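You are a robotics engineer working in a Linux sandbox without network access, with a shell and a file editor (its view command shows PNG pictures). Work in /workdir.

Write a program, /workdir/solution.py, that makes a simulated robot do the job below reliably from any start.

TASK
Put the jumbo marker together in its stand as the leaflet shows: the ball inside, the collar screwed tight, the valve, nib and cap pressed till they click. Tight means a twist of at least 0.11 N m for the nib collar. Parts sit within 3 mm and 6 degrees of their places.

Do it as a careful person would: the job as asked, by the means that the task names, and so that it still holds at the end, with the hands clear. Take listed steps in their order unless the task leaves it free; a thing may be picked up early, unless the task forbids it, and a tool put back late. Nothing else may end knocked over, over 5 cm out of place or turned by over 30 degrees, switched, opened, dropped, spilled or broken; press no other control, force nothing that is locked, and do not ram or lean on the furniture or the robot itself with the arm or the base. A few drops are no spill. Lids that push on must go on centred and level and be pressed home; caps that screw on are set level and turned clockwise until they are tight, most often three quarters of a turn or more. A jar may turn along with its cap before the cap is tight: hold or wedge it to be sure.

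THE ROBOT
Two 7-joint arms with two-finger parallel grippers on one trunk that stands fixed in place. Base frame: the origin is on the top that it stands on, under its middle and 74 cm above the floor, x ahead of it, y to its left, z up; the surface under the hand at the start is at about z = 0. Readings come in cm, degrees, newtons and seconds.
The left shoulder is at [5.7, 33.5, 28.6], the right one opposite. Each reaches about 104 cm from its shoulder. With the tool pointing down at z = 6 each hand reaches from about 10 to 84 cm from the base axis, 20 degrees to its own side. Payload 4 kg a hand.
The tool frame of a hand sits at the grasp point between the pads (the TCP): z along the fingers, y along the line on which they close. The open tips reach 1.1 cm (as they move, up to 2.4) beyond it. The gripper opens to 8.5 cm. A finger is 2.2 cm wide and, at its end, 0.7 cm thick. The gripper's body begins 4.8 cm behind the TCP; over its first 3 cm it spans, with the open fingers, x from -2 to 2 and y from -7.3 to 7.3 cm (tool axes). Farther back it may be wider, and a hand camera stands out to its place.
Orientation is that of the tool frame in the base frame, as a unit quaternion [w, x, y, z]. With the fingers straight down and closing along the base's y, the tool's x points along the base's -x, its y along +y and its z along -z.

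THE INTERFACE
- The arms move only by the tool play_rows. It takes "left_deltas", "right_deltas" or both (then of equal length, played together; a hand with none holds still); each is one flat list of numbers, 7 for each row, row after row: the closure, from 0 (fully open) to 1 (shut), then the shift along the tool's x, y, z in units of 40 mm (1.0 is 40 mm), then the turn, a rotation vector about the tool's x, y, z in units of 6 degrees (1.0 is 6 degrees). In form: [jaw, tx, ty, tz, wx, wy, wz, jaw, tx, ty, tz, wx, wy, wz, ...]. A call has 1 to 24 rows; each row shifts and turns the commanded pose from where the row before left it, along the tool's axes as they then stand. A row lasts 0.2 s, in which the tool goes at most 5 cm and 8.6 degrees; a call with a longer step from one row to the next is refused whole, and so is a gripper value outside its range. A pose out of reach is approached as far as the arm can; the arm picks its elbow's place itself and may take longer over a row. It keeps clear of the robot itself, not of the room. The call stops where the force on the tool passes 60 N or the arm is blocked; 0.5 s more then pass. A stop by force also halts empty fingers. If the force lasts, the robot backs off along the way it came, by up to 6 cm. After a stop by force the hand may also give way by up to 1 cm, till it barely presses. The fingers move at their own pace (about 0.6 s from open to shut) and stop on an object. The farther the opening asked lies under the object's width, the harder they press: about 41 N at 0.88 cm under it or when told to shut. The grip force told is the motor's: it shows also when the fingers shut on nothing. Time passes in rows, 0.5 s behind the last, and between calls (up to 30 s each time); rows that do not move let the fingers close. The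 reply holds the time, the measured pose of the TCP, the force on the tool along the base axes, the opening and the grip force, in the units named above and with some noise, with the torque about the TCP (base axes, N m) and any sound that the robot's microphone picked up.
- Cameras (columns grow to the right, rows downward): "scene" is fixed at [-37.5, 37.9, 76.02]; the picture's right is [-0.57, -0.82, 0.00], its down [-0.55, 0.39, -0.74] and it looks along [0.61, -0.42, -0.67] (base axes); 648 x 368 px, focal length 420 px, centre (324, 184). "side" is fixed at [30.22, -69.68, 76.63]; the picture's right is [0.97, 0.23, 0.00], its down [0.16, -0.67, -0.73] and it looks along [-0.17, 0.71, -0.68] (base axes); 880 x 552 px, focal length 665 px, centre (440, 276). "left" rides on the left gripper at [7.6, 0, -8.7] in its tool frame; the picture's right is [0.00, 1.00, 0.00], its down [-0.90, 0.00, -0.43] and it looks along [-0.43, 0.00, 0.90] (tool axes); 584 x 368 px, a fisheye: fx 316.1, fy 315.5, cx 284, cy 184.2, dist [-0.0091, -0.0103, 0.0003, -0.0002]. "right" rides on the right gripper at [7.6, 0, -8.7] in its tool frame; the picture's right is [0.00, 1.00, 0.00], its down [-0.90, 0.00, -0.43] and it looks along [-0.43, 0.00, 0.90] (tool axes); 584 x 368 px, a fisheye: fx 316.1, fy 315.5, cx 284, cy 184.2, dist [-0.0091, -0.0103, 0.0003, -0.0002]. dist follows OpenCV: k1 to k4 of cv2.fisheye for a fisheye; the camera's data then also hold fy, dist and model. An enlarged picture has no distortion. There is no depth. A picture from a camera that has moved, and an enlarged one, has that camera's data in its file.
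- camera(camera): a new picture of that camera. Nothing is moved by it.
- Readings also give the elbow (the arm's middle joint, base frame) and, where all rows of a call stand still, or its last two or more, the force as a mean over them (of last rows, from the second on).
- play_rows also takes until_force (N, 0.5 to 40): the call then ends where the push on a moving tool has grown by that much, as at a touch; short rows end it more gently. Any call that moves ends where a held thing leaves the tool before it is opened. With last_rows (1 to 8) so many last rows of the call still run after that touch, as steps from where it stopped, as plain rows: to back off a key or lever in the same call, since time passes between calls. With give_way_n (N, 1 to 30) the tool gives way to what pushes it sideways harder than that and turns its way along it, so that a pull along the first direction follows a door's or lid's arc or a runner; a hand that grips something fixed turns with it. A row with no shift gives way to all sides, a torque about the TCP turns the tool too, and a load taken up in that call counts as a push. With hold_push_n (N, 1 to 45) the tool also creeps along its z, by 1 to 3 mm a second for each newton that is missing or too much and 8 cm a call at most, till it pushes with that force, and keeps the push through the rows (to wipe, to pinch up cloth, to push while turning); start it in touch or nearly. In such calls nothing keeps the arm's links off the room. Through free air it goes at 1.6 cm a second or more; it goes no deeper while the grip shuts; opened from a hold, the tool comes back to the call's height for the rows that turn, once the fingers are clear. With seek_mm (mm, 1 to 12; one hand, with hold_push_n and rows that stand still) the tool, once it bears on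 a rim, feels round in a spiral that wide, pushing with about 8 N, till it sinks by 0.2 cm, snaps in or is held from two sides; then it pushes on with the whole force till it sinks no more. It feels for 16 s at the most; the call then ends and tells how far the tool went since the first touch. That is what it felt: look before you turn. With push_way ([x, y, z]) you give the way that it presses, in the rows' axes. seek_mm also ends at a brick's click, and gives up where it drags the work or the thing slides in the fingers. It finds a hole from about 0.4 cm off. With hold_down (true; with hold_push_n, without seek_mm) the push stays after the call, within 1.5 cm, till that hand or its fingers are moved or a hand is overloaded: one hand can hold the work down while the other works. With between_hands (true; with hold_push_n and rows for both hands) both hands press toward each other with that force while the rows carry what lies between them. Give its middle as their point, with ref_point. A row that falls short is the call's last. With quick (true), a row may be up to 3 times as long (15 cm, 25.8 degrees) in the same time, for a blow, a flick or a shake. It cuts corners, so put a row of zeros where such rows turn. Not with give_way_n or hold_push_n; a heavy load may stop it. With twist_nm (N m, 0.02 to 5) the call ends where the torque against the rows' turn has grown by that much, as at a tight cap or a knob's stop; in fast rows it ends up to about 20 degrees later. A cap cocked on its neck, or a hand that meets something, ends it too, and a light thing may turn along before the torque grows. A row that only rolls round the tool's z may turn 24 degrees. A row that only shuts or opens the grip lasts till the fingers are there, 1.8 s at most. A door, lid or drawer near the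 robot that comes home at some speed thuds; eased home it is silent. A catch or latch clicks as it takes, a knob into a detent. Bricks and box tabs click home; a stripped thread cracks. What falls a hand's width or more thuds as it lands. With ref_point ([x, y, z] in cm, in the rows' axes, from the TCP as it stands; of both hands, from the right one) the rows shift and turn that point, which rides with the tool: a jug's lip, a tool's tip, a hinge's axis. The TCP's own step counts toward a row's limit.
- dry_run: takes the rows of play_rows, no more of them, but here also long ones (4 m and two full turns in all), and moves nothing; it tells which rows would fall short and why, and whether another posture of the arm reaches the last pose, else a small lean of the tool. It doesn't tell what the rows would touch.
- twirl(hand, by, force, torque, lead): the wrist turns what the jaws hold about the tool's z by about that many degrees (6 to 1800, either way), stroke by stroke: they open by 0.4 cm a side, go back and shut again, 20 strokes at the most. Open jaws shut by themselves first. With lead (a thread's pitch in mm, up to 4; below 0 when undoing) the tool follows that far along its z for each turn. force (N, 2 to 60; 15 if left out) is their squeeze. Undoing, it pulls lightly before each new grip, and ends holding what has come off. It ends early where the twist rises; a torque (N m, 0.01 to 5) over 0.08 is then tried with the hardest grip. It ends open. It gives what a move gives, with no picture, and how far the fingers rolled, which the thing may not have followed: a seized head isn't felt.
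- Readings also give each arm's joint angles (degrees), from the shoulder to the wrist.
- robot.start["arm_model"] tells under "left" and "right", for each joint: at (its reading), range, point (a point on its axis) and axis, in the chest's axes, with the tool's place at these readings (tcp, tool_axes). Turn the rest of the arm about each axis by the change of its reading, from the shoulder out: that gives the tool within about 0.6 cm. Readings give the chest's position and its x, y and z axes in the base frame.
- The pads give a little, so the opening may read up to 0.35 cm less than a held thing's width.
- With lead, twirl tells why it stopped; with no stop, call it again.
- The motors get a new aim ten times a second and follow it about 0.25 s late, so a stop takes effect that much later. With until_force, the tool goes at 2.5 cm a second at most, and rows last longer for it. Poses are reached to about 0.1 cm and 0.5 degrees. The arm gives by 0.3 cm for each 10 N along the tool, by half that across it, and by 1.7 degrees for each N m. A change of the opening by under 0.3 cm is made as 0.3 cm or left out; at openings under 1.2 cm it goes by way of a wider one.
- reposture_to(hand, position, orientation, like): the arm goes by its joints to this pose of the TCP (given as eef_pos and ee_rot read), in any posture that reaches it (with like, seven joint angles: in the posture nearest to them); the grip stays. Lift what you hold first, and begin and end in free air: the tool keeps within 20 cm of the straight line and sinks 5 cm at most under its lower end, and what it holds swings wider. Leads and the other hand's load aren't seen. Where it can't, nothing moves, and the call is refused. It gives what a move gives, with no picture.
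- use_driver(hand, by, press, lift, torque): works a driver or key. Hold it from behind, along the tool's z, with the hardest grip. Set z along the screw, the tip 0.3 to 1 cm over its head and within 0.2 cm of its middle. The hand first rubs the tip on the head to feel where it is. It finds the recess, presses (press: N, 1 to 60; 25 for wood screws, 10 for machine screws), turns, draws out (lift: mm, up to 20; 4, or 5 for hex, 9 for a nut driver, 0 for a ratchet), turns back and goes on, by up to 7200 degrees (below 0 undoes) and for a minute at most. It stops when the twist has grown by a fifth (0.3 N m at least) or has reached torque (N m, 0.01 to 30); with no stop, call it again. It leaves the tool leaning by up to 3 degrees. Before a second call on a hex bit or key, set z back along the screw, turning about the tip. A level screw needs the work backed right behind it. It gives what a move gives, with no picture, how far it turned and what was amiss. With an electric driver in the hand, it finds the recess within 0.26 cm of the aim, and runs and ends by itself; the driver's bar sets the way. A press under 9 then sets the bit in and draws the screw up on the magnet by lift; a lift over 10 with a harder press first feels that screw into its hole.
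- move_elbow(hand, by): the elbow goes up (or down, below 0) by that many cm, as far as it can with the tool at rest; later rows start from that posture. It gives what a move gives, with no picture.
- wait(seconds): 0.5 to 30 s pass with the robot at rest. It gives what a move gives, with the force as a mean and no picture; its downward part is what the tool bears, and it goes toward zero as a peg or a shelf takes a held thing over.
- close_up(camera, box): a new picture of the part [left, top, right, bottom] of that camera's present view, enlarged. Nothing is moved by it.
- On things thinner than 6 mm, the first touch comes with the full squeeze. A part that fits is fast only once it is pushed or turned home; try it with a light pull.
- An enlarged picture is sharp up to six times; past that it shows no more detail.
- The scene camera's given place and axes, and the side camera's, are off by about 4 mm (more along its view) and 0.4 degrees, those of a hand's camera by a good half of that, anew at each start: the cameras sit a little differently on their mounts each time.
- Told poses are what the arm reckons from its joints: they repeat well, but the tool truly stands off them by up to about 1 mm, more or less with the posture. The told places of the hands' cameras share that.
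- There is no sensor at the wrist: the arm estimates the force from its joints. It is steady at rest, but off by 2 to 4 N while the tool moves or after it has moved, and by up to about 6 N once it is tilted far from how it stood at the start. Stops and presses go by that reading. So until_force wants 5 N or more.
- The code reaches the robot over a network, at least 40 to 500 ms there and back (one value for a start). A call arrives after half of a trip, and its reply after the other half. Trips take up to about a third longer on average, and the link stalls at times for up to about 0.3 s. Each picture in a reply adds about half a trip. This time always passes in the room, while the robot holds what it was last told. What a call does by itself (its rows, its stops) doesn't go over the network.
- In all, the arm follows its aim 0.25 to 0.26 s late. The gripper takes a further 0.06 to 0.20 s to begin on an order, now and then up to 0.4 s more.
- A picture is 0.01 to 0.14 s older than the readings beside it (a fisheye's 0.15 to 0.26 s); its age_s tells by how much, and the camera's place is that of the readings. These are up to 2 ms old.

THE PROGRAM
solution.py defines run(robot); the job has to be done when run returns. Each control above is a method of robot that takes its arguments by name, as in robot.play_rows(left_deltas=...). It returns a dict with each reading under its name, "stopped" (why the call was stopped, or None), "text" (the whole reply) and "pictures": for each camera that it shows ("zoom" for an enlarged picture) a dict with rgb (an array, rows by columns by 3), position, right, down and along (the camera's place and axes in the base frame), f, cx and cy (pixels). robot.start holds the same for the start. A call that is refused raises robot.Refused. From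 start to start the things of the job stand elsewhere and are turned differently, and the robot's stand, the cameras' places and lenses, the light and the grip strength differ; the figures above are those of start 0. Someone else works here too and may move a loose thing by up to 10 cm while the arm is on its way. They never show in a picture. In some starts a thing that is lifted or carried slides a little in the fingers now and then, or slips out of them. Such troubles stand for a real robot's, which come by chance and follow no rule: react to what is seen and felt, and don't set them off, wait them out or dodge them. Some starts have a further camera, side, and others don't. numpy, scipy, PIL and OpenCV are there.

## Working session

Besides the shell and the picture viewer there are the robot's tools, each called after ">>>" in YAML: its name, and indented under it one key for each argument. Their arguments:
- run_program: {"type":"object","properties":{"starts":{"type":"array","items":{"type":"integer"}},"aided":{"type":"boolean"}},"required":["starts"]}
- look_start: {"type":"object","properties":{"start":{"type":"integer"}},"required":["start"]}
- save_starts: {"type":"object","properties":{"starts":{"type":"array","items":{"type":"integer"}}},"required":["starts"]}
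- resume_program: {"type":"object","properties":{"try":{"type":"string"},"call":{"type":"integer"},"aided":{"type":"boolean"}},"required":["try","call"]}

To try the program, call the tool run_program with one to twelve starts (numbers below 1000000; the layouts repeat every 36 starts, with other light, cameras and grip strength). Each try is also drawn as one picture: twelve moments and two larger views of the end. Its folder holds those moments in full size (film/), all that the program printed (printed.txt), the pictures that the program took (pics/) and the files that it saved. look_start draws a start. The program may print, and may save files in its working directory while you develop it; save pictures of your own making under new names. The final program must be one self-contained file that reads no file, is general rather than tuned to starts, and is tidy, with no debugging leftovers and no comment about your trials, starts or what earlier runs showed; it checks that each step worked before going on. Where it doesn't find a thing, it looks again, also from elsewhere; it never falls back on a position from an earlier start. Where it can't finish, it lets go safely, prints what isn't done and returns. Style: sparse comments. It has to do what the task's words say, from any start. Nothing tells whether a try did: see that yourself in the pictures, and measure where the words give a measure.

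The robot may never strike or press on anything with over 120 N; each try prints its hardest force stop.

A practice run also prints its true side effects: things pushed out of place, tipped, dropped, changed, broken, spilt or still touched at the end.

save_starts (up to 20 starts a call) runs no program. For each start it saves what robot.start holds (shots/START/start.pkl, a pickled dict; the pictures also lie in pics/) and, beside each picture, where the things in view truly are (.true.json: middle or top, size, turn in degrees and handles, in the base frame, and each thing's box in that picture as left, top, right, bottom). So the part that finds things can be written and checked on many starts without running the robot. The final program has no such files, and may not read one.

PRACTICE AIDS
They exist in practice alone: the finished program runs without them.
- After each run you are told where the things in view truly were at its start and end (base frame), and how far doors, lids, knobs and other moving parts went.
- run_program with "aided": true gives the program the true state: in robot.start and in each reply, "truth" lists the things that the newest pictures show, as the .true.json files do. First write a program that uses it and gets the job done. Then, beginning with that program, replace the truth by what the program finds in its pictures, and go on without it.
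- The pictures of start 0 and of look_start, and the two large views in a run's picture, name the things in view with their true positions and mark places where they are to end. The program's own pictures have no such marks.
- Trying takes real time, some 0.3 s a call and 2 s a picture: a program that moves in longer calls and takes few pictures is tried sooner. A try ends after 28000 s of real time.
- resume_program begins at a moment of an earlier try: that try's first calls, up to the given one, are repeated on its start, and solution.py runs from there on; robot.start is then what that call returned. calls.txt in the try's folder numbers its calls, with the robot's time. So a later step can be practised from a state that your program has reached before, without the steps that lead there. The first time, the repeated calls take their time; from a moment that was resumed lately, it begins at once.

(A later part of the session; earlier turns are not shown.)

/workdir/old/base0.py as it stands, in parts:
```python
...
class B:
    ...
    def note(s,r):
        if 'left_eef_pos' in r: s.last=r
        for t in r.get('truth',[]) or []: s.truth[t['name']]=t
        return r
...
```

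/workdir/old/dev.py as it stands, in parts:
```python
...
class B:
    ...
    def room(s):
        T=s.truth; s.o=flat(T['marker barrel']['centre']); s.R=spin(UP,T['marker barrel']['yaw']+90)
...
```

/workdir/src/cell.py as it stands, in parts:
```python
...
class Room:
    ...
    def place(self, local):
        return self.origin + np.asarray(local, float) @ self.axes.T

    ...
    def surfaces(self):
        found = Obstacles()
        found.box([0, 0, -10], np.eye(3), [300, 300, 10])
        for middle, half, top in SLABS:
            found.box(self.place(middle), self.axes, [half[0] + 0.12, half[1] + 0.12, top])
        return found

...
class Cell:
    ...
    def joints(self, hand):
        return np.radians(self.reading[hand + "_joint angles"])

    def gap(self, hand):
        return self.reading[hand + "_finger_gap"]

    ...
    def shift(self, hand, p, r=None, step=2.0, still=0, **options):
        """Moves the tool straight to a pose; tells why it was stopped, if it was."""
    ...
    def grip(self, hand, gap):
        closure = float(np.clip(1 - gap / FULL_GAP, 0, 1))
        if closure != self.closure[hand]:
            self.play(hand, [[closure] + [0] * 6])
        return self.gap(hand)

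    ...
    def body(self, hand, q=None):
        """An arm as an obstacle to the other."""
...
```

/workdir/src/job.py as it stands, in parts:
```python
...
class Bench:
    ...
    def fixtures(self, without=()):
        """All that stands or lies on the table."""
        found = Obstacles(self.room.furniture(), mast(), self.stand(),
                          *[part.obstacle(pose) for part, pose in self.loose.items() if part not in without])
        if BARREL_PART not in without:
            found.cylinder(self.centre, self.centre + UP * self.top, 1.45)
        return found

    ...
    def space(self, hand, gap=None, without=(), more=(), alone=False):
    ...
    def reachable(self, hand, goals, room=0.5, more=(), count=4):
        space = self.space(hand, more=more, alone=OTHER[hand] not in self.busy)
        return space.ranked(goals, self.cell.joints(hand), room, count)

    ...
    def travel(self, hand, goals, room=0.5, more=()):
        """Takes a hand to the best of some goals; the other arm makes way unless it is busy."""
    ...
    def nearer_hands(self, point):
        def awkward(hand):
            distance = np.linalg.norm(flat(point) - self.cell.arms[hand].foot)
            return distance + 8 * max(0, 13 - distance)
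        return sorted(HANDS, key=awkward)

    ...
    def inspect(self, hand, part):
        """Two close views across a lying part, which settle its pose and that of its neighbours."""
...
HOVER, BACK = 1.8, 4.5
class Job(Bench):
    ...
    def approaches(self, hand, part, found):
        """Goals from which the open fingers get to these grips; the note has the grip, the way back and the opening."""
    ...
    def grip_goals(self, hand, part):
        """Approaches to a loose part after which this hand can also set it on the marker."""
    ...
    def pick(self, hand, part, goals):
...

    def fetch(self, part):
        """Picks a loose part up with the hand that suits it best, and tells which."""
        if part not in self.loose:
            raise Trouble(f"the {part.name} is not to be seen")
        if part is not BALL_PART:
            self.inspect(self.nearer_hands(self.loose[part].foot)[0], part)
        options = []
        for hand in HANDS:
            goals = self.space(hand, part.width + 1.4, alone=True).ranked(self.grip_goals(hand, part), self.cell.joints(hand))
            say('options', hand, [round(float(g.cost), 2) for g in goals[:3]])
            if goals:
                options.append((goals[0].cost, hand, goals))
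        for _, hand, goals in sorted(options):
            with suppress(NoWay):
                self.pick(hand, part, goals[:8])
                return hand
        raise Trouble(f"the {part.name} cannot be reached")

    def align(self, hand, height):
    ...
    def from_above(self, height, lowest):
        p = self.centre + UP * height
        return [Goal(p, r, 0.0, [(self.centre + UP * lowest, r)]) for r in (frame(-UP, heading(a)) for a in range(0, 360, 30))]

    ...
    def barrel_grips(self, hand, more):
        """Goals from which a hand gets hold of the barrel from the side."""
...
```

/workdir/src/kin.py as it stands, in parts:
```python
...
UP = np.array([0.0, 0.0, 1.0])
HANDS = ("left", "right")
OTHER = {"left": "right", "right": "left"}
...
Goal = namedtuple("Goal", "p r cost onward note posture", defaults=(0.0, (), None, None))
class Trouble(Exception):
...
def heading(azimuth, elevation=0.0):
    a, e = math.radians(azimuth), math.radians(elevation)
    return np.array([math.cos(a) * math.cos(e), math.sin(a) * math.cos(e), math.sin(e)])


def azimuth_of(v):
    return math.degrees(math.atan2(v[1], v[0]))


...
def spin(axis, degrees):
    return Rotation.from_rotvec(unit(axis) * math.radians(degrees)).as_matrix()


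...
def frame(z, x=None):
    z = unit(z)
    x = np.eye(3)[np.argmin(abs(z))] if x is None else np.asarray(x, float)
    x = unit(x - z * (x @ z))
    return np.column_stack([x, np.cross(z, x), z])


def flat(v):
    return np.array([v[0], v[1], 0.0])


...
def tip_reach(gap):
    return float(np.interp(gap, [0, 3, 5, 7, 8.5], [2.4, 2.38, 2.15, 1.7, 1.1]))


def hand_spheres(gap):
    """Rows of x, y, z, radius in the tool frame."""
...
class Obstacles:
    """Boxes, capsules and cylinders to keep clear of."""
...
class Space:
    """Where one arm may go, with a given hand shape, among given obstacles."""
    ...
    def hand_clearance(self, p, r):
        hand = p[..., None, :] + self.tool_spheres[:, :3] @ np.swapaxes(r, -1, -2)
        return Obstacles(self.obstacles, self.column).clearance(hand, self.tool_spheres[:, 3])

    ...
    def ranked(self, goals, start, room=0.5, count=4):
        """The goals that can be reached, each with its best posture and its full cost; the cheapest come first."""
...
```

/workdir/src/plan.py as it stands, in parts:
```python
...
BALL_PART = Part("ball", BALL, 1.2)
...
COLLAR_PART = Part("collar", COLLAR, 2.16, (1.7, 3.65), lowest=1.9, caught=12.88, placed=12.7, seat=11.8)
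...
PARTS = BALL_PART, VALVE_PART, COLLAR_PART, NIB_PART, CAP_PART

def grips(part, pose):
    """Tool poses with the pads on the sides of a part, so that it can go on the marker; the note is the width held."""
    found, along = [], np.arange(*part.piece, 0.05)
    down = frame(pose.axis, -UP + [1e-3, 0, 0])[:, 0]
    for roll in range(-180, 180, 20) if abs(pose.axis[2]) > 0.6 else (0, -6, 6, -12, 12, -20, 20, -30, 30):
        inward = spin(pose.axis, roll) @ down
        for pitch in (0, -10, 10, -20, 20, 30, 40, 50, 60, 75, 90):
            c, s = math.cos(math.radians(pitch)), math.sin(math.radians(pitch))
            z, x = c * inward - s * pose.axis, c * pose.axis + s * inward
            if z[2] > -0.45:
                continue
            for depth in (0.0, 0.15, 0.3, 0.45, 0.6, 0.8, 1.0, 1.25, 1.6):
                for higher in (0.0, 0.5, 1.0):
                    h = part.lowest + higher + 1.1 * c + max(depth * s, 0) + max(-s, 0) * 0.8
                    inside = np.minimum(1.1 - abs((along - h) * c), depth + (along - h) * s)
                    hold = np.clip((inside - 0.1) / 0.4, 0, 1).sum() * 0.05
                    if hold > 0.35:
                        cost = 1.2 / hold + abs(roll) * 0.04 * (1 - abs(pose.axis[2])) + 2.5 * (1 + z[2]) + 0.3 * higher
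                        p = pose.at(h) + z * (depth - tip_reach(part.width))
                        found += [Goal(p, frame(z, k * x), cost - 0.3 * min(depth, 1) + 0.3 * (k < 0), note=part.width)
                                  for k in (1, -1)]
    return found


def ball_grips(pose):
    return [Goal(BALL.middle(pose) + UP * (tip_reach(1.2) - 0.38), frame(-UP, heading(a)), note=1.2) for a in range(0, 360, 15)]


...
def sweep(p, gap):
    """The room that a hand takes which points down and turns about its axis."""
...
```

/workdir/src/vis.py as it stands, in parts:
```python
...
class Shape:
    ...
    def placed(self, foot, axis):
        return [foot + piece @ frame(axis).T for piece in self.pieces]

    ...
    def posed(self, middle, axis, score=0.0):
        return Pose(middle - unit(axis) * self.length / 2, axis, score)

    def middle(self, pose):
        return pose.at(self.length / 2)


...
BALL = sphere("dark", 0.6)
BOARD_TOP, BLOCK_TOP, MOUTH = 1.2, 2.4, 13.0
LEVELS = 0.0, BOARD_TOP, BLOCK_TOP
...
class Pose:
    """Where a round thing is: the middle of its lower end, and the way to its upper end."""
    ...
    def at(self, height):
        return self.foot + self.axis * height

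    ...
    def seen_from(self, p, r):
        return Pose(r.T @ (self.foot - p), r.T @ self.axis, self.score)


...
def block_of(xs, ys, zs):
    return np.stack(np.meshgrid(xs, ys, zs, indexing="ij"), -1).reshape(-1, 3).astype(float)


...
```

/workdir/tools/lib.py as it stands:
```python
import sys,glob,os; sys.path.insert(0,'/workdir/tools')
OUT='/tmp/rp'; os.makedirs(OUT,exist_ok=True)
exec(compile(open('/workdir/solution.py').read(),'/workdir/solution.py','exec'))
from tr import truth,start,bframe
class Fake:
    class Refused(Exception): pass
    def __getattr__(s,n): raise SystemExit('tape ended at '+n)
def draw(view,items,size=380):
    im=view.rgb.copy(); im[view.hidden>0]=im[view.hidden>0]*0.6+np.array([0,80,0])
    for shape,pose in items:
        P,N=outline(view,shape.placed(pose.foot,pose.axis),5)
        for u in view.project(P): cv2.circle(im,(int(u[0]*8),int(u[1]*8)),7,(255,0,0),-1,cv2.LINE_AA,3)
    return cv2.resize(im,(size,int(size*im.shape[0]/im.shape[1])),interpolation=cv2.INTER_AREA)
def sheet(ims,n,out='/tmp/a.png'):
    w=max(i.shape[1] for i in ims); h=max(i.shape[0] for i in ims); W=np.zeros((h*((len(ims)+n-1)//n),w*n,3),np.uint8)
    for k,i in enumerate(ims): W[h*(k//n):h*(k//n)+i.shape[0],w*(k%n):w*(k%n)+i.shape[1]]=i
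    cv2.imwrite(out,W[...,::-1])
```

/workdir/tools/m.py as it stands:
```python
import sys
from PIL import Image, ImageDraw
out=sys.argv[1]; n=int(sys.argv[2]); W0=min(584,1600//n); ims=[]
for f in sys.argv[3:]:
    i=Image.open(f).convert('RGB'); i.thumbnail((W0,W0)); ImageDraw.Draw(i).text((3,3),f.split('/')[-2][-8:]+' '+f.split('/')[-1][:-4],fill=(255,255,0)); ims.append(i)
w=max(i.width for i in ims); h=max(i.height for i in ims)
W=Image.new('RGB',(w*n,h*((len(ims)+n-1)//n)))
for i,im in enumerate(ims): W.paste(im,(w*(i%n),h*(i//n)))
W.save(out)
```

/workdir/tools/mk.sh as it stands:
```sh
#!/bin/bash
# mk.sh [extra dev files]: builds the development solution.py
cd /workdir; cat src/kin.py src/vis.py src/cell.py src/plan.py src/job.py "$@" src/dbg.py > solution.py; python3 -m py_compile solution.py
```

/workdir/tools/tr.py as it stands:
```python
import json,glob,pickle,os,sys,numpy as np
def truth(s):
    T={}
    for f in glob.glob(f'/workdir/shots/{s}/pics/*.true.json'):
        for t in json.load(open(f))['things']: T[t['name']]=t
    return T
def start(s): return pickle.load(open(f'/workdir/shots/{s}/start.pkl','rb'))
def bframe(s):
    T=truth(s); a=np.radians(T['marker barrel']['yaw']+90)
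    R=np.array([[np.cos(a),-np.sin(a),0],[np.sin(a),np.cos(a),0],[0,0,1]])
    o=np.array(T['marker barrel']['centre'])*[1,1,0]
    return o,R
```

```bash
        while "snap" not in cell.heard and force < 50 and cell.pose(hand)[0][2] - tip > home - 0.6:
            drift = flat(self.centre - cell.pose(hand)[0])
            if cell.shift(hand, cell.aim[hand][0] - UP * (0.22 if force < 35 else 0.12) + 0.7 * drift, still=2):
                break
            force = cell.force(hand)[2] - idle
        height = cell.pose(hand)[0][2] - tip
        say('pressed', part.name, force, height, home, cell.heard, tru(part.name))
        cell.shift(hand, over, r)
        if "snap" not in cell.heard and not (force >= 50 and height < home + 0.1):
            raise Trouble(f"the {part.name} does not click")

    def barrel_grips(self, hand, more):
        """Goals from which a hand gets hold of the barrel from the side."""
        space, goals = self.space(hand, 5.5, (BARREL_PART,), more, alone=True), []
        for azimuth, pitch, height, side in product(range(0, 360, 10), (0, 12, 24, 36), (8.2, 9.4), (1, -1)):
            r = frame(-heading(azimuth, pitch), UP * side)
            p = self.centre + UP * height - r[:, 2] * 1.1
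            room = space.hand_clearance(p - np.outer([0, 3, 6], r[:, 2]), r).min()
            if room > 0.5:
                goals.append(Goal(p - r[:, 2] * 6, r, 0.02 * pitch + 0.5 * max(0, 2 - room), [(p, r)]))
        return goals

    def hold_barrel(self, hand, more):
        cell = self.cell
        cell.grip(hand, 5.5)
        p, r = self.travel(hand, self.barrel_grips(hand, more), more=more[1:]).onward[0]
        pose = Pose(self.centre + UP * BARREL_PART.seat, UP)
        view = cell.close_up(hand, self.centre + UP * 10, 5)
        seen = slid([view], BARREL_BODY, pose, np.outer(np.arange(-1, 1.01, 0.03), r[:, 1]))
        say('barrel', seen.foot - pose.foot, seen.score)
        snap('hold', view, [(BARREL_BODY, seen)])
        if seen.score > 0.25:
            p, self.centre = p + seen.foot - pose.foot, flat(seen.foot)
        if cell.shift(hand, p, step=0.4, until_force=10) or abs(cell.grip(hand, 0) - BARREL_PART.width) > 0.35:
            self.leave_barrel(hand)
            raise Trouble("the fingers missed the barrel")

    def leave_barrel(self, hand):
        self.cell.grip(hand, 5.5)
        p, r = self.cell.aim[hand]
        self.cell.shift(hand, p - r[:, 2] * 6)

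    def collar_below(self, hand):
        """The collar as a hand over it sees it from two sides; the errors of its camera cancel."""
        cell, views = self.cell, []
        guess = Pose(self.centre + UP * (self.top - COLLAR.length), UP)
        for attempt in range(2):
            if attempt:
                q = cell.joints(hand)
                q[6] -= math.copysign(math.radians(170), q[6])
                cell.follow(hand, [q])
            views.append(cell.close_up(hand, COLLAR.middle(guess), 4))
        pose = best_of(slid(views, COLLAR, Pose(guess.foot + UP * dz, UP), lattice(*np.eye(3)[:2], 0.8)) for dz in np.arange(-1, 1.1, 0.25))
        pose = fit(views, COLLAR, pose, tied(COLLAR, pose, np.eye(3), [1, 1, 1], [0.2, 0.2, 0.2]))
        say('collar below', pose.foot, pose.score, self.centre, tru('collar'))
        for v in views: snap('below', v, [(COLLAR, pose)])
        return pose if pose.score > 0.3 else guess

    def twirl(self, hand, holder):
        cell, tip, rolled = self.cell, tip_reach(2.8), 0
        sideways = cell.pose(holder)[1][:, 1]
        goals = self.from_above(self.top + tip + 3, COLLAR_PART.seat + tip)
        self.travel(hand, [goal._replace(cost=2 - 2 * abs(goal.r[:, 0] @ sideways)) for goal in goals])
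        before = self.collar_below(hand)
        self.centre = flat(before.foot)
        cell.shift(hand, self.centre + UP * cell.aim[hand][0][2])
        stopped = cell.shift(hand, self.centre + UP * (self.top - COLLAR.length + 0.5 + tip), step=0.3, until_force=10)
        while not stopped and rolled < 1800:
            stopped = cell.call("twirl", hand=hand, by=600, force=15, torque=0.2, lead=3)
            rolled += cell.reading["fingers rolled"]
            cell.aim[hand], cell.closure[hand] = cell.pose(hand), 1 - cell.gap(hand) / FULL_GAP
        cell.shift(hand, self.centre + UP * (self.top + tip + 3))
        after = self.collar_below(hand)
        say('twirled', rolled, stopped, before.foot, after.foot, tru('collar'))
        if "torque" not in (stopped or "") or after.foot[2] > COLLAR_PART.seat + 0.45:
            raise Trouble("the collar is not tight")

    def screw(self):
        """One hand holds the barrel while the other turns the collar down till the twist rises."""
        cell, tip, plans = self.cell, tip_reach(2.8), []
        swept = sweep(self.centre + UP * (COLLAR_PART.seat + 0.4 + tip), 4.2)
        for hand in HANDS:
            for goal in self.reachable(hand, self.from_above(self.top + tip + 3, COLLAR_PART.seat + tip), count=1)[:1]:
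                more = swept, cell.body(hand, goal.posture)
                for hold in self.reachable(OTHER[hand], self.barrel_grips(OTHER[hand], more[:1]), more=more[1:], count=1)[:1]:
                    plans.append((goal.cost + hold.cost, hand, more))
        say('screw plans', [p[:2] for p in plans])
        if not plans:
            raise Trouble("the barrel cannot be held")
        _, hand, more = min(plans)
        cell.grip(hand, 4.2)
        self.hold_barrel(OTHER[hand], more)
        try:
            with self.staying(OTHER[hand]):
                self.twirl(hand, OTHER[hand])
        finally:
            self.leave_barrel(OTHER[hand])

    def drop_ball(self, hand):
        cell, (_, held) = self.cell, self.load[hand]
        self.travel(hand, self.from_above(MOUTH + tip_reach(1.2) + 4, MOUTH + tip_reach(1.2)))
        barrel = self.glance(hand, *self.crown(), reach=1.2)
        if barrel.score < 0.35:
            raise Trouble("the marker is not where it was")
        self.centre = flat(barrel.foot)
        p, r = cell.pose(hand)
        guess = BALL.posed(p + r @ (BALL.middle(held) * [1, 0, 1]), UP)
        view = cell.close_up(hand, BALL.middle(guess), 2)
        ball = fit([view], BALL, guess, tied(BALL, guess, r, [1, 0.02, 0.05], [1, 1, 1]))
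        say('ball in hand', BALL.middle(ball.seen_from(p, r)), ball.score, BALL.middle(held), tru('ball'))
        snap('inhand', view, [(BALL, ball)])
        self.load[hand] = BALL_PART, (ball if ball.score > 0.3 else guess).seen_from(p, r)
        self.align(hand, MOUTH + 1.0)
        cell.shift(hand, cell.aim[hand][0] - UP * 1.0, step=0.15, until_force=8)
        self.check_load(hand)
        say('drop', self.load[hand][1].moved(*cell.pose(hand)).foot, tru('ball'), tru('barrel'))
        self.load[hand] = None
        cell.grip(hand, 2.4)
        cell.shift(hand, cell.aim[hand][0] + UP * BACK)
        self.look_at(hand, self.centre + UP * MOUTH, [(-UP, 0)], 19)
        snap('inside', cell.close_up(hand, self.centre + UP * MOUTH, 2))
        say('dropped', cell.heard, tru('ball'))

    def add(self, part):
        if self.resting is not part:
            hand = next((hand for hand in HANDS if self.load[hand]), None) or self.fetch(part)
            self.cell.heard = ""
            self.drop_ball(hand) if part is BALL_PART else self.insert(hand)
        if part is not BALL_PART:
            self.screw() if part is COLLAR_PART else self.press(part)
            self.top = part.seat + part.shape.length
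        self.built.append(part)

    def assemble(self):
        for k, part in enumerate(PARTS):
            for attempt in range(4):
                try:
                    if attempt or not k:
                        self.survey(PARTS[k + any(self.load.values()):])
                        if part is self.resting and part in self.loose:
                            self.resting = None
                    self.add(part)
                    break
                except Trouble as trouble:
                    self.mishaps += 1
                    print(f"{trouble}; looking again")
                    say('TROUBLE', trouble)
            else:
                return


def run(robot):
    job = Job(robot)
    job.assemble()
    for hand in HANDS:
        with suppress(Trouble):
            job.park(hand)
    missing = [part.name for part in PARTS if part not in job.built]
    print("Not done: " + ", ".join(missing) if missing else "The marker is put together.")
E
python3 - <<'E'
def sub(path, old, new, count=1):
    s=open(path).read(); assert old in s, (path, old[:60]); open(path,'w').write(s.replace(old,new,count))
sub('/workdir/src/kin.py','from collections import namedtuple\n','from collections import namedtuple\nfrom contextlib import contextmanager, suppress\nfrom copy import copy\nfrom itertools import product\n')
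sub('/workdir/src/vis.py','BALL = sphere("dark", 0.6)\n','BARREL_BODY = Shape("white", BARREL.profiles[0])\nBALL = sphere("dark", 0.6)\n')
E
tools/mk.sh; python3 -m pyflakes solution.py 2>&1 | head
```

```text
python3.13: No module named pyflakes
```

```bash
cd /workdir; cat > tools/planchk.py <<'E'
import sys; exec(open('/workdir/tools/lib.py').read())
say=lambda *a:None
for f in sorted(glob.glob('/workdir/runs/024_*/layout.pkl'))[int(sys.argv[1]):int(sys.argv[2])]:
    d=pickle.load(open(f,'rb')); n=int(f.split('start')[1][:3])%36
    class R: start=start(n); Refused=Exception
    j=Job(R); j.room.board=d['board']; j.room.leaflet=d['leaflet']; j.room.origin,j.room.axes=flat(d['board']),spin(UP,d['board'][2]); j.centre=d['centre']
    for p in PARTS[1:]:
        pose=Pose(*d['loose'][p.name]); over=np.vstack(p.shape.placed(pose.foot,pose.axis))[:,2].min()-np.array(LEVELS); pose.foot[2]-=over[abs(over).argmin()]; j.loose[p]=pose
    j.loose[BALL_PART]=BALL.posed(j.room.place([7.2,15,2.9]),UP)
    print('layout',n,d['board'])
    for p in PARTS:
        t=time.time(); out=[]
        for h in HANDS:
            g=j.space(h,p.width+1.4,alone=True).ranked(j.grip_goals(h,p),j.cell.joints(h))
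            if g:
                g=g[0]; a=g.r.T@j.loose[p].axis; held=j.loose[p].seen_from(g.note[0].p,g.r)
                out.append('%s %.1f pitch %.0f side %+.0f z %.2f spare %.1f up %d dep %.2f'%(h[0],g.cost,np.degrees(np.arcsin(-a[2])),np.sign(a[0]),g.r[2,2],g.note[2]-p.width,g.note[1][2]>0.999,0 if not p.piece else 2.4-(held.foot-held.axis*held.foot[0]/(held.axis[0]+1e-9))[2]))
            else: out.append(h[0]+' none')
        print('  %-6s'%p.name,' | '.join(out),'%.1fs'%(time.time()-t))
        del j.loose[p]
        if p is COLLAR_PART:
            j.top=16.7; tip=2.38; t=time.time(); out=[]
            swept = sweep(j.centre + UP * (COLLAR_PART.seat + 0.4 + tip), 4.2)
            for hand in HANDS:
                for goal in j.reachable(hand, j.from_above(j.top + tip + 3, COLLAR_PART.seat + tip), count=1)[:1]:
                    more = swept, j.cell.body(hand, goal.posture)
                    for hold in j.reachable(OTHER[hand], j.barrel_grips(OTHER[hand], more[:1]), more=more[1:], count=1)[:1]:
                        out.append('%s %.1f hold %.1f az %.0f z %.2f side %+.0f h %.1f'%(hand,goal.cost,hold.cost,azimuth_of(-hold.r[:,2]),hold.r[2,2],np.sign(hold.r[2,0]),hold.onward[0][0][2]))
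            print('  screw ',' | '.join(out),'%.1fs'%(time.time()-t))
        if p.piece: j.top=p.seat+p.shape.length
E
python3 tools/planchk.py 0 3
```

```text
layout 0 [17.88  4.36 12.63]
  ball   l none | r none 0.0s
  valve  l none | r 5.7 pitch 10 side +1 z -0.98 spare 1.4 up 1 dep 0.61 1.0s
  collar l 4.2 pitch 30 side +1 z -0.78 spare 1.4 up 1 dep 0.46 | r 3.2 pitch 10 side -1 z -0.95 spare 1.4 up 1 dep 0.61 2.5s
  screw  left 1.1 hold 2.3 az -50 z -0.21 side -1 h 9.6 | right 1.5 hold 4.9 az 70 z -0.00 side +1 h 9.4 1.2s
  nib    l none | r none 0.3s
  cap    l 3.9 pitch 10 side +1 z -0.98 spare 1.4 up 1 dep 0.82 | r 4.0 pitch -10 side +1 z -0.98 spare 1.4 up 1 dep 1.02 4.7s
layout 1 [19.96  1.46 -3.8 ]
  ball   l none | r none 0.0s
  valve  l 6.4 pitch 20 side +1 z -0.97 spare 1.4 up 1 dep 0.81 | r 4.2 pitch -0 side -1 z -0.99 spare 1.4 up 1 dep 0.81 1.4s
  collar l none | r none 0.8s
  screw  left 1.3 hold 2.5 az -60 z -0.21 side -1 h 9.6 | right 1.3 hold 5.1 az 60 z -0.00 side +1 h 9.4 1.1s
  nib    l none | r 5.7 pitch -10 side +1 z -0.96 spare 1.4 up 1 dep 0.31 1.5s
  cap    l 3.3 pitch 20 side -1 z -0.94 spare 1.4 up 1 dep 0.82 | r 2.6 pitch 30 side +1 z -0.87 spare 1.4 up 1 dep 0.82 3.4s
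layout 2 [18.71 -0.14 -7.92]
  ball   l none | r none 0.0s
  valve  l 6.7 pitch 0 side +1 z -0.97 spare 0.9 up 1 dep 0.46 | r 7.6 pitch 10 side -1 z -0.98 spare 0.9 up 1 dep 0.61 1.2s
  collar l 3.4 pitch -0 side +1 z -0.97 spare 1.4 up 1 dep 0.46 | r 9.3 pitch -10 side +1 z -0.94 spare 0.5 up 0 dep 0.31 2.5s
  screw  left 1.4 hold 6.2 az -60 z -0.00 side +1 h 9.4 | right 1.5 hold 3.9 az 60 z -0.00 side +1 h 9.4 1.0s
  nib    l 3.3 pitch 0 side +1 z -1.00 spare 1.4 up 1 dep 0.46 | r 4.8 pitch 0 side +1 z -1.00 spare 1.4 up 1 dep 0.46 0.6s
  cap    l 2.7 pitch 20 side +1 z -0.94 spare 1.4 up 1 dep 0.82 | r 3.4 pitch 30 side -1 z -0.87 spare 1.4 up 1 dep 0.82 3.0s
```

```bash
cd /workdir; sed -i 's/(tip_reach(1.2) - 0.38)/(tip_reach(1.2) - 0.33)/' src/plan.py; tools/mk.sh; (python3 tools/planchk.py 3 7 > /tmp/p1 &  python3 tools/planchk.py 7 11 > /tmp/p2; wait); cat /tmp/p1 /tmp/p2 | cut -c1-150; python3 tools/m.py /tmp/a.png 4 runs/024_start108/v01[78]* runs/024_start109/v01[56]*
```

```text
layout 3 [15.28  1.04  5.07]
  ball   l none | r 1.5 pitch 90 side +0 z -1.00 spare 1.4 up 1 dep 0.00 0.3s
  valve  l 5.0 pitch -0 side +1 z -0.99 spare 1.4 up 1 dep 0.81 | r 5.1 pitch -0 side +1 z -0.99 spare 1.4 up 1 dep 0.81 1.4s
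  collar l 4.4 pitch 0 side +1 z -0.98 spare 1.4 up 1 dep 0.61 | r 3.4 pitch 0 side -1 z -0.97 spare 1.4 up 1 dep 0.46 1.2s
  screw  left 1.4 hold 2.6 az -50 z -0.21 side -1 h 9.6 | right 1.3 hold 5.0 az 60 z -0.00 side +1 h 9.4 1.3s
  nib    l 4.4 pitch 0 side -1 z -1.00 spare 1.4 up 1 dep 0.46 | r 3.5 pitch 0 side -1 z -1.00 spare 1.4 up 1 dep 0.46 0.6s
  cap    l 3.2 pitch 10 side +1 z -0.98 spare 1.4 up 1 dep 1.02 | r 4.3 pitch -10 side +1 z -0.99 spare 1.4 up 1 dep 1.02 6.1s
layout 4 [21.16  7.44 -3.58]
  ball   l 2.4 pitch 90 side +0 z -1.00 spare 1.4 up 1 dep 0.00 | r 1.4 pitch 90 side +0 z -1.00 spare 1.4 up 1 dep 0.00 0.3s
  valve  l 4.1 pitch -0 side +1 z -0.99 spare 1.4 up 1 dep 0.61 | r 5.6 pitch -0 side +1 z -0.99 spare 1.4 up 1 dep 0.61 1.0s
  collar l 3.8 pitch 20 side +1 z -0.88 spare 0.9 up 1 dep 0.46 | r 3.2 pitch 10 side -1 z -0.94 spare 1.4 up 1 dep 0.46 2.6s
  screw  left 1.0 hold 2.6 az -60 z -0.21 side -1 h 9.6 | right 1.3 hold 2.6 az 40 z -0.21 side -1 h 9.6 1.3s
  nib    l 3.3 pitch -0 side +1 z -1.00 spare 1.4 up 1 dep 0.46 | r 4.2 pitch -0 side +1 z -1.00 spare 1.4 up 1 dep 0.46 0.5s
  cap    l 2.5 pitch 0 side +1 z -1.00 spare 1.4 up 1 dep 1.02 | r 4.2 pitch -10 side +1 z -0.98 spare 1.4 up 1 dep 1.02 3.8s
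layout 5 [18.4  -0.42  2.23]
  ball   l 2.3 pitch 90 side +0 z -1.00 spare 1.4 up 1 dep 0.00 | r 1.5 pitch 90 side +0 z -1.00 spare 1.4 up 1 dep 0.00 0.3s
  valve  l none | r none 0.1s
  collar l 4.6 pitch -10 side +1 z -1.00 spare 1.4 up 1 dep 0.46 | r none 1.6s
  screw  left 1.3 hold 2.8 az -50 z -0.21 side -1 h 9.6 | right 1.4 hold 3.5 az 50 z -0.00 side +1 h 9.4 1.2s
  nib    l 4.3 pitch -0 side +1 z -1.00 spare 1.4 up 1 dep 0.46 | r 9.1 pitch 10 side -1 z -0.99 spare 1.4 up 1 dep 0.31 0.8s
  cap    l 3.4 pitch 30 side +1 z -0.87 spare 0.9 up 1 dep 0.82 | r 3.7 pitch 20 side +1 z -0.94 spare 0.9 up 1 dep 0.82 3.5s
layout 6 [ 16.69  -1.01 -31.52]
  ball   l 1.0 pitch 90 side +0 z -1.00 spare 1.4 up 1 dep 0.00 | r 1.4 pitch 90 side +0 z -1.00 spare 1.4 up 1 dep 0.00 0.1s
  valve  l 5.9 pitch 10 side -1 z -0.98 spare 1.4 up 1 dep 0.61 | r 6.3 pitch 20 side +1 z -0.97 spare 1.4 up 1 dep 0.81 1.7s
  collar l 3.2 pitch 0 side +1 z -0.99 spare 1.4 up 1 dep 0.81 | r none 2.8s
  screw  right 1.5 hold 3.4 az 40 z -0.00 side +1 h 9.4 1.2s
  nib    l none | r none 0.3s
  cap    l 7.0 pitch -10 side -1 z -0.97 spare 1.4 up 1 dep 0.62 | r none 1.8s
layout 8 [18.01 -1.85 -7.32]
  ball   l 2.0 pitch 90 side +0 z -1.00 spare 1.4 up 1 dep 0.00 | r 1.4 pitch 90 side +0 z -1.00 spare 1.4 up 1 dep 0.00 0.3s
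  valve  l none | r 7.1 pitch 10 side +1 z -0.99 spare 0.5 up 1 dep 0.61 0.8s
  collar l 3.4 pitch 10 side +1 z -0.94 spare 1.4 up 1 dep 0.61 | r 7.3 pitch -10 side +1 z -0.99 spare 1.4 up 1 dep 0.61 3.1s
  screw  left 1.1 hold 3.0 az -60 z -0.21 side -1 h 9.6 | right 1.4 hold 4.4 az 60 z -0.00 side +1 h 9.4 1.2s
  nib    l none | r 4.0 pitch 20 side +1 z -0.99 spare 1.4 up 1 dep 0.46 1.5s
  cap    l 3.0 pitch 10 side -1 z -0.99 spare 1.4 up 1 dep 1.02 | r 2.7 pitch 30 side +1 z -0.87 spare 1.4 up 1 dep 0.82 3.6s
layout 9 [ 22.77   0.39 -12.82]
  ball   l 1.5 pitch 90 side +0 z -1.00 spare 1.4 up 1 dep 0.00 | r 1.5 pitch 90 side +0 z -1.00 spare 1.4 up 1 dep 0.00 0.2s
  valve  l 5.9 pitch nan side -1 z -0.68 spare 1.4 up 1 dep -2.54 | r 4.8 pitch 50 side +1 z -0.99 spare 1.4 up 1 dep 1.26 3.3s
  collar l 4.5 pitch -0 side +1 z -0.96 spare 1.4 up 1 dep 0.46 | r none 2.3s
  screw  right 1.5 hold 3.7 az 30 z -0.21 side -1 h 9.6 1.2s
  nib    l none | r 5.6 pitch 0 side +1 z -1.00 spare 1.4 up 1 dep 0.46 0.6s
  cap    l 2.7 pitch 10 side +1 z -0.98 spare 1.4 up 1 dep 1.02 | r 3.1 pitch 30 side +1 z -0.87 spare 1.4 up 1 dep 0.82 4.0s
layout 10 [ 18.79  -3.19 -10.25]
  ball   l 1.4 pitch 90 side +0 z -1.00 spare 1.4 up 1 dep 0.00 | r 1.4 pitch 90 side +0 z -1.00 spare 1.4 up 1 dep 0.00 0.3s
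  valve  l 5.7 pitch 20 side -1 z -0.97 spare 1.4 up 1 dep 0.81 | r 5.1 pitch -0 side -1 z -0.99 spare 1.4 up 1 dep 0.81 1.4s
  collar l 2.6 pitch 10 side +1 z -0.95 spare 1.4 up 1 dep 0.61 | r 4.4 pitch 30 side -1 z -0.78 spare 1.4 up 1 dep 0.46 2.5s
  screw  left 1.2 hold 3.0 az -60 z -0.21 side -1 h 9.6 | right 1.4 hold 3.6 az 60 z -0.00 side +1 h 9.4 1.2s
  nib    l none | r 4.4 pitch 0 side -1 z -1.00 spare 1.4 up 1 dep 0.46 0.5s
  cap    l 3.2 pitch 0 side -1 z -1.00 spare 1.4 up 1 dep 1.02 | r 3.8 pitch 10 side -1 z -0.98 spare 1.4 up 1 dep 0.82 3.7s
layout 11 [21.23  4.79 -0.43]
  ball   l 2.8 pitch 90 side +0 z -1.00 spare 1.4 up 1 dep 0.00 | r 1.4 pitch 90 side +0 z -1.00 spare 1.4 up 1 dep 0.00 0.3s
  valve  l none | r none 0.1s
  collar l 3.6 pitch 10 side +1 z -0.95 spare 1.4 up 1 dep 0.61 | r 3.9 pitch 0 side +1 z -0.97 spare 1.4 up 1 dep 0.46 3.3s
  screw  left 1.3 hold 2.2 az -50 z -0.21 side -1 h 9.6 | right 1.3 hold 5.2 az 70 z -0.00 side +1 h 9.4 1.3s
  nib    l none | r 7.7 pitch 0 side +1 z -1.00 spare 0.9 up 1 dep 0.46 0.9s
  cap    l 3.3 pitch 20 side -1 z -0.94 spare 1.4 up 1 dep 0.82 | r 2.5 pitch 20 side +1 z -0.94 spare 1.4 up 1 dep 0.82 2.9s/workdir/tools/planchk.py:17: RuntimeWarning: invalid value encountered in arcsin
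  out.append('%s %.1f pitch %.0f side %+.0f z %.2f spare %.1f up %d dep %.2f'%(h[0],g.cost,np.degrees(np.arcsin(-a[2])),np.sign(a[0]),g.r[2,2],g.note[2]-p.width,g.note[1][2]>0.999,0 if not p.piece else 2.4-(held.foot-held.axis*held.foot[0]/(held.axis[0]+1e-9))[2]))
```

View /tmp/a.png

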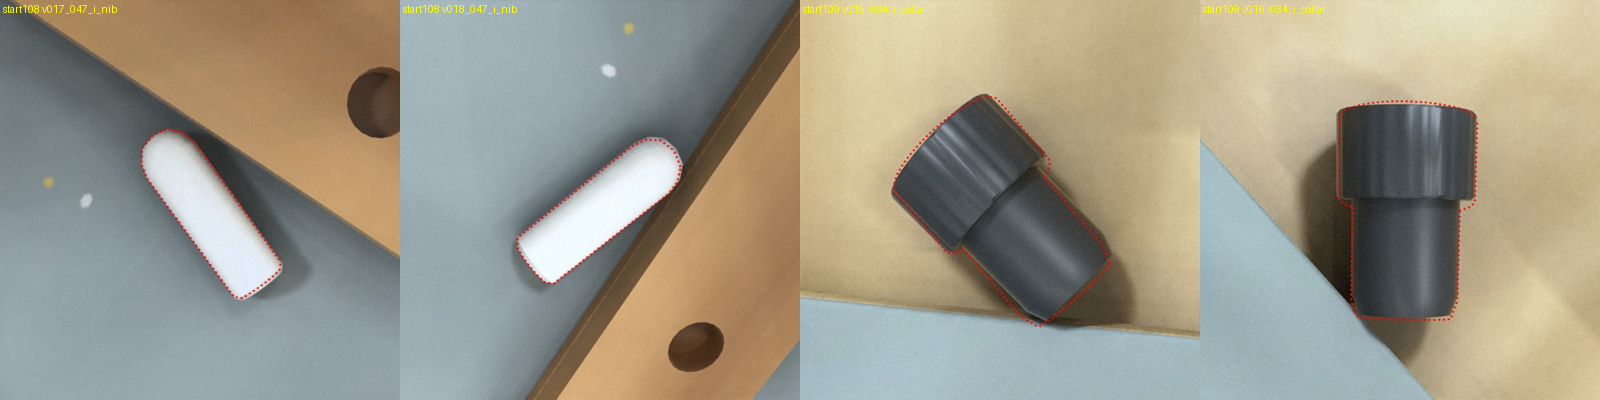

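```bash
cd /workdir; cat > tools/sub.py <<'E'
def sub(path, old, new, count=1):
    path='/workdir/src/'+path; s=open(path).read(); assert old in s, (path, old[:70]); open(path,'w').write(s.replace(old,new,count))
def between(path, a, b, new):
    path='/workdir/src/'+path; s=open(path).read(); i=s.index(a); j=s.index(b,i) if b else len(s); open(path,'w').write(s[:i]+new+s[j:])
E
python3 - <<'E'
exec(open('/workdir/tools/sub.py').read())
between('plan.py','def grips(part, pose):','def ball_grips','''def reaches(pose, pitches):
    """Ways to come at a round thing from above, rolled about it and pitched toward its lower end."""
    down = frame(pose.axis, -UP + [1e-3, 0, 0])[:, 0]
    for roll in range(-180, 180, 20) if abs(pose.axis[2]) > 0.6 else (0, -6, 6, -12, 12, -20, 20, -30, 30, -40, 40):
        inward = spin(pose.axis, roll) @ down
        for pitch in pitches:
            c, s = math.cos(math.radians(pitch)), math.sin(math.radians(pitch))
            z, x = c * inward - s * pose.axis, c * pose.axis + s * inward
            if z[2] < -0.45:
                yield z, x, c, s, abs(roll) * 0.04 * (1 - abs(pose.axis[2])) + 2.5 * (1 + z[2])


def covered(along, c, s, depth):
    """How fully, up to 1, the pads cover points of the axis; depth is how far the tips go beyond the point 0."""
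    return np.clip((np.minimum(1.1 - abs(along * c), depth + along * s) - 0.1) / 0.4, 0, 1)


def both_sides(tip, z, x, cost, width):
    """A grip with the camera on either side; its note is the width held."""
    return [Goal(tip - z * tip_reach(width), frame(z, k * x), cost + 0.3 * (k < 0), note=width) for k in (1, -1)]


def grips(part, pose):
    """Grips by which a part can be set on the marker."""
    found, along = [], np.arange(*part.piece, 0.05)
    for z, x, c, s, cost in reaches(pose, (0, -10, 10, -20, 20, 30, 40, 50, 60, 75, 90)):
        for depth, higher in product((0.0, 0.15, 0.3, 0.45, 0.6, 0.8, 1.0, 1.25, 1.6), (0.0, 0.5, 1.0)):
            h = part.lowest + higher + 1.1 * c + max(depth * s, 0) + max(-s, 0) * 0.8
            hold = covered(along - h, c, s, depth).sum() * 0.05
            if hold > 0.35:
                found += both_sides(pose.at(h) + z * depth, z, x, cost + 1.2 / hold + 0.3 * (higher - min(depth, 1)), part.width)
    return found


def rough_grips(part, pose):
    """Grips anywhere on a part's sides or on its ends, good enough to lay it elsewhere."""
    found, length = [], part.shape.length
    along = np.arange(0, length, 0.05)
    radii = np.max([np.interp(along, *np.transpose(profile), 0, 0) for profile in part.shape.profiles], 0)
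    for z, x, c, s, cost in reaches(pose, (0, -20, 20, -35, 35, -50, 50)):
        for depth, h in product((0.05, 0.2, 0.35, 0.5, 0.8), np.arange(-0.6, length + 0.7, 0.3)):
            cover = covered(along - h, c, s, depth)
            radius = radii[covered(along - h, c, s, depth + 0.5) > 0].max(initial=0.1)
            hold = cover[radii > radius - 0.03].sum() * 0.05
            if hold > 0.17:
                found += both_sides(pose.at(h) + z * depth, z, x, cost + 0.8 / hold + 0.3 * abs(h - length / 2), round(2 * radius, 1))
        if not s:
            aside = np.cross(z, x)
            for depth, off in product((0.2, 0.35, 0.5, 0.8), np.arange(-0.75, 0.8, 0.25)):
                found += both_sides(pose.at(length / 2) + z * depth + aside * off, z, aside, cost + 0.5 / depth + 2 * abs(off), length)
    return found


''')
sub('job.py','''    def fetch(self, part):
        """Picks a loose part up with the hand that suits it best, and tells which."""
        if part not in self.loose:
            raise Trouble(f"the {part.name} is not to be seen")
        if part is not BALL_PART:
            self.inspect(self.nearer_hands(self.loose[part].foot)[0], part)
        options = []
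        for hand in HANDS:
            goals = self.space(hand, part.width + 1.4, alone=True).ranked(self.grip_goals(hand, part), self.cell.joints(hand))
            say('options', hand, [round(float(g.cost), 2) for g in goals[:3]])
            if goals:
                options.append((goals[0].cost, hand, goals))
        for _, hand, goals in sorted(options):
            with suppress(NoWay):
                self.pick(hand, part, goals[:8])
                return hand
        raise Trouble(f"the {part.name} cannot be reached")
''','''    def rough_goals(self, hand, part):
        return self.approaches(hand, part, rough_grips(part, self.loose[part]))

    def options(self, part, goals_of):
        """The hands that can get at a part, each with its best goals; the better hand comes first."""
        found = [(hand, self.space(hand, part.width + 1.4, alone=True).ranked(goals_of(hand, part), self.cell.joints(hand)))
                 for hand in HANDS]
        say('options', part.name, [(h, [round(float(g.cost), 1) for g in goals[:2]]) for h, goals in found])
        return sorted([(hand, goals[:8]) for hand, goals in found if goals], key=lambda option: option[1][0].cost)

    def take(self, part, goals_of):
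        """Picks a part up, if a hand can; tells which hand."""
        for hand, goals in self.options(part, goals_of):
            with suppress(NoWay):
                self.pick(hand, part, goals)
                return hand

    def lay_down(self, hand):
        """Lays the held part flat on a free spot of the board."""
        cell, (part, held), goals = self.cell, self.load[hand], []
        shape, things = part.shape, Obstacles(self.fixtures(), *map(cell.column, HANDS))
        spots = self.room.place(block_of(range(-3, 13, 3), [*range(-19, 9, 3)], [BOARD_TOP]))
        room = np.minimum(things.distance(spots + UP * 2), 8)
        hand_room = Space(cell.arms[hand], self.room.surfaces(), hand_spheres(cell.gap(hand)))
        for k in np.argsort(0.1 * np.linalg.norm(spots - self.centre, axis=1) - room)[:4]:
            for azimuth, roll in product(range(0, 360, 30), (0, -15, 15, -30, 30)):
                pose = shape.posed(spots[k], heading(azimuth, shape.rest))
                pose.foot[2] += BOARD_TOP - np.vstack(shape.placed(pose.foot, pose.axis))[:, 2].min()
                r = spin(pose.axis, roll) @ frame(pose.axis, -UP) @ frame(held.axis, [1e-3, 0, 1]).T
                p = pose.foot - r @ held.foot
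                goals.append(Goal(p + UP * BACK, r, 8 - room[k] + 5 * max(0, 0.1 - hand_room.hand_clearance(p, r)), [(p, r)], pose))
        goal = self.travel(hand, goals)
        cell.shift(hand, goal.p - UP * (BACK - 1.2))
        cell.shift(hand, goal.p - UP * (BACK + 0.1), step=0.1, until_force=8)
        self.load[hand], self.loose[part] = None, goal.note
        cell.grip(hand, cell.gap(hand) + 1.2)
        cell.shift(hand, goal.p)

    def clear(self, part):
        """Lays a part that cannot be gripped as it lies elsewhere, or else a neighbour that is in the way."""
        def distance(other):
            return np.linalg.norm(other.shape.middle(self.loose[other]) - part.shape.middle(self.loose[part]))

        for other in sorted([other for other in self.loose if other.piece and distance(other) < 6], key=distance):
            hand = self.take(other, self.rough_goals)
            if hand:
                return self.lay_down(hand)
        raise Trouble(f"the {part.name} cannot be reached")

    def fetch(self, part):
        """Picks a loose part up so that it can go on the marker; tells with which hand."""
        if part not in self.loose:
            raise Trouble(f"the {part.name} is not to be seen")
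        for _ in range(3):
            if part is not BALL_PART:
                self.inspect(self.nearer_hands(self.loose[part].foot)[0], part)
            hand = self.take(part, self.grip_goals)
            if hand:
                return hand
            self.clear(part)
        raise Trouble(f"the {part.name} cannot be gripped")
''')
E
tools/mk.sh; python3 - <<'E'
s=open('/workdir/tools/planchk.py').read()
s=s.replace("        print('  %-6s'%p.name,' | '.join(out),'%.1fs'%(time.time()-t))\n","""        if all('none' in o for o in out) or '-v' in sys.argv: print('  %-6s'%p.name,' | '.join(out),'%.1fs'%(time.time()-t))
        if all('none' in o for o in out):
            for h,gs in j.options(p,j.rough_goals):
                g=gs[0]; print('     rough',h,'%.1f'%g.cost,'axis in tool',g.r.T@j.loose[p].axis,'z',g.r[:,2],'w',g.note[0].note,'gap %.1f'%g.note[2],'foot in tool',j.loose[p].seen_from(g.note[0].p,g.r).foot,'%.1fs'%(time.time()-t))
""").replace("if p is COLLAR_PART:","if p is COLLAR_PART and '-v' in sys.argv:")
open('/workdir/tools/planchk.py','w').write(s)
E
(python3 tools/planchk.py 0 6 > /tmp/p1 2>&1 &  python3 tools/planchk.py 6 11 > /tmp/p2 2>&1; wait); cat /tmp/p1 /tmp/p2 | grep -v -i -E 'warn|out.append' | cut -c1-170;  python3 tools/m.py /tmp/a.png 4 runs/024_start113/v01[34]* runs/024_start114/v01[78]*nib* runs/024_start119/*i_valve* runs/024_start119/v001* runs/024_start114/v001*
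```

```text
layout 0 [17.88  4.36 12.63]
  nib    l none | r none 0.3s
layout 1 [19.96  1.46 -3.8 ]
  collar l none | r none 1.8s
     rough left 3.2 axis in tool [-1. -0. -0.] z [-0.03 -0.03 -1.  ] w 2.8 gap 4.2 foot in tool [0.3  0.   1.88] 6.8s
     rough right 3.6 axis in tool [-0.94  0.   -0.34] z [-0.21 -0.33 -0.92] w 2.8 gap 4.2 foot in tool [ 0.28 -0.    1.98] 6.8s
layout 2 [18.71 -0.14 -7.92]
layout 3 [15.28  1.04  5.07]
layout 4 [21.16  7.44 -3.58]
layout 5 [18.4  -0.42  2.23]
  valve  l none | r none 0.2s
     rough left 2.3 axis in tool [0. 1. 0.] z [-0.    0.11 -0.99] w 3.4 gap 4.8 foot in tool [ 0.   -1.7   1.83] 1.8s
     rough right 2.5 axis in tool [0. 1. 0.] z [-0.    0.11 -0.99] w 3.4 gap 4.8 foot in tool [ 0.   -1.7   1.83] 1.8s
layout 6 [ 16.69  -1.01 -31.52]
  nib    l none | r none 0.3s
     rough right 4.4 axis in tool [-0.  1. -0.] z [ 0. -0. -1.] w 3.65 gap 4.5 foot in tool [-0.5  -1.83  1.96] 4.2s
     rough left 6.2 axis in tool [-0.  1. -0.] z [-0.2   0.06 -0.98] w 3.65 gap 5.0 foot in tool [-0.75 -1.82  1.96] 4.2s
layout 8 [18.01 -1.85 -7.32]
layout 9 [ 22.77   0.39 -12.82]
layout 10 [ 18.79  -3.19 -10.25]
layout 11 [21.23  4.79 -0.43]
  valve  l none | r none 0.2s
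     rough right 1.7 axis in tool [ 1. -0.  0.] z [-0.08 -0.09 -0.99] w 1.5 gap 2.9 foot in tool [-1.2   0.    1.89] 3.2s
     rough left 4.8 axis in tool [ 0.82 -0.    0.57] z [-0.44 -0.51 -0.74] w 1.5 gap 2.9 foot in tool [-0.98 -0.    1.65] 3.2s
```

View /tmp/a.png

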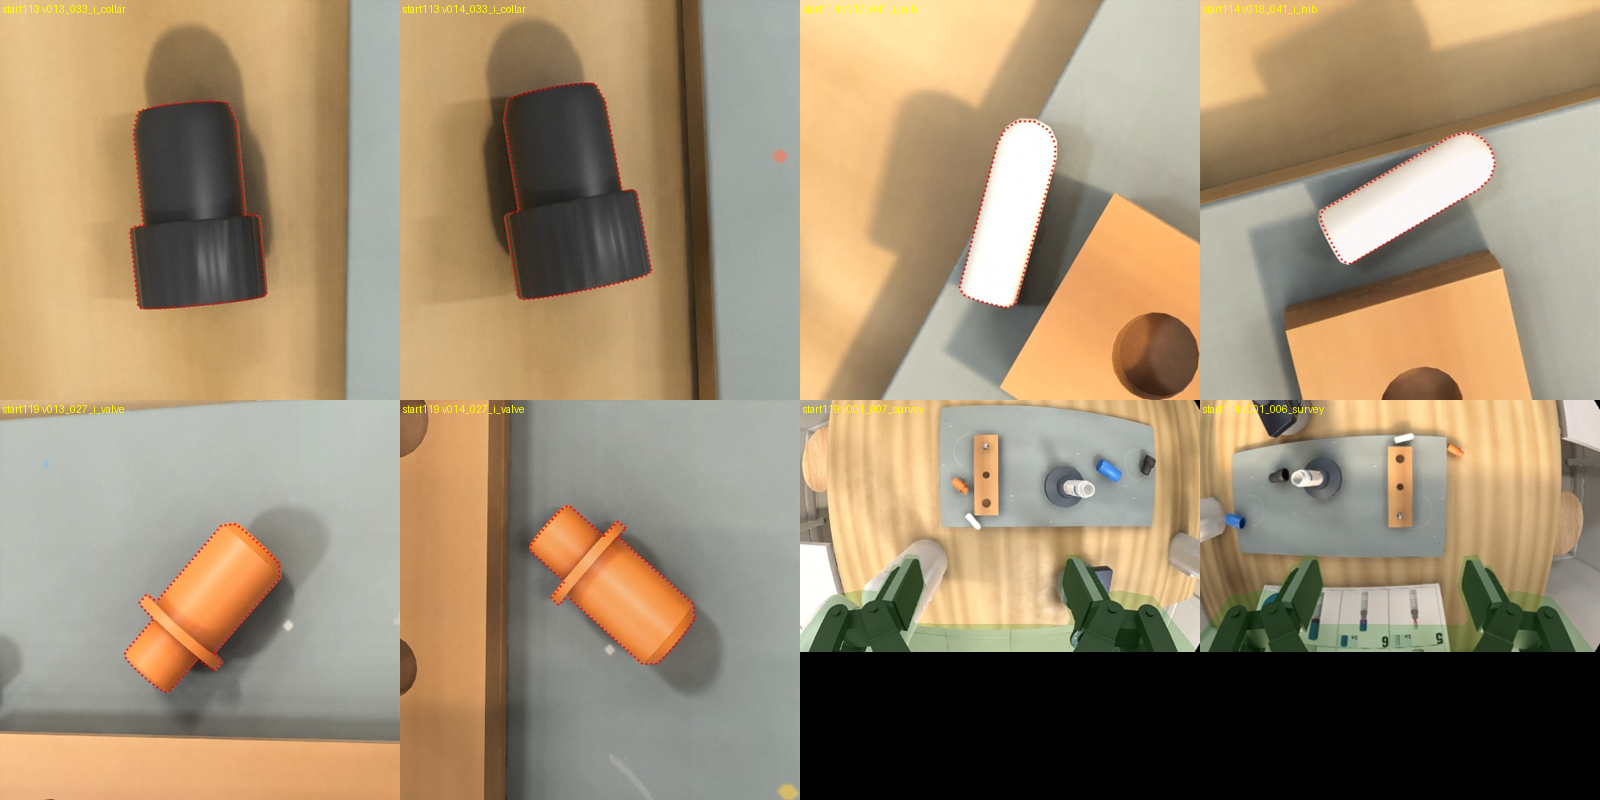

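```bash
cd /workdir; python3 - <<'E'
exec(open('/workdir/tools/sub.py').read())
sub('plan.py','''        if not s:
            aside = np.cross(z, x)
            for depth, off in product((0.2, 0.35, 0.5, 0.8), np.arange(-0.75, 0.8, 0.25)):
                found += both_sides(pose.at(length / 2) + z * depth + aside * off, z, aside, cost + 0.5 / depth + 2 * abs(off), length)
''','''        for yaw in () if s else (0, -10, 10, -20, 20, -30, 30):
            closing = spin(z, yaw) @ x
            aside, width = np.cross(z, closing), round(np.ptp(points @ closing), 1)
            for depth, off in product((0.2, 0.35, 0.5, 0.8), np.arange(-0.75, 0.8, 0.25)):
                found += both_sides(pose.at(length / 2) + z * depth + aside * off, z, aside,
                                    cost + 0.5 / depth + 2 * abs(off) + 0.08 * abs(yaw), width)
''')
sub('plan.py','''    found, length = [], part.shape.length
''','''    found, length, points = [], part.shape.length, np.vstack(part.shape.placed(pose.foot, pose.axis))
''')
E
tools/mk.sh; python3 tools/planchk.py 0 1 2>&1 | cut -c1-170
```

```text
layout 0 [17.88  4.36 12.63]
  nib    l none | r none 0.3s
     rough right 5.1 axis in tool [ 0.34 -0.94  0.  ] z [-0.  0. -1.] w 3.6 gap 5.0 foot in tool [-0.37  1.71  1.96] 3.3s
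```

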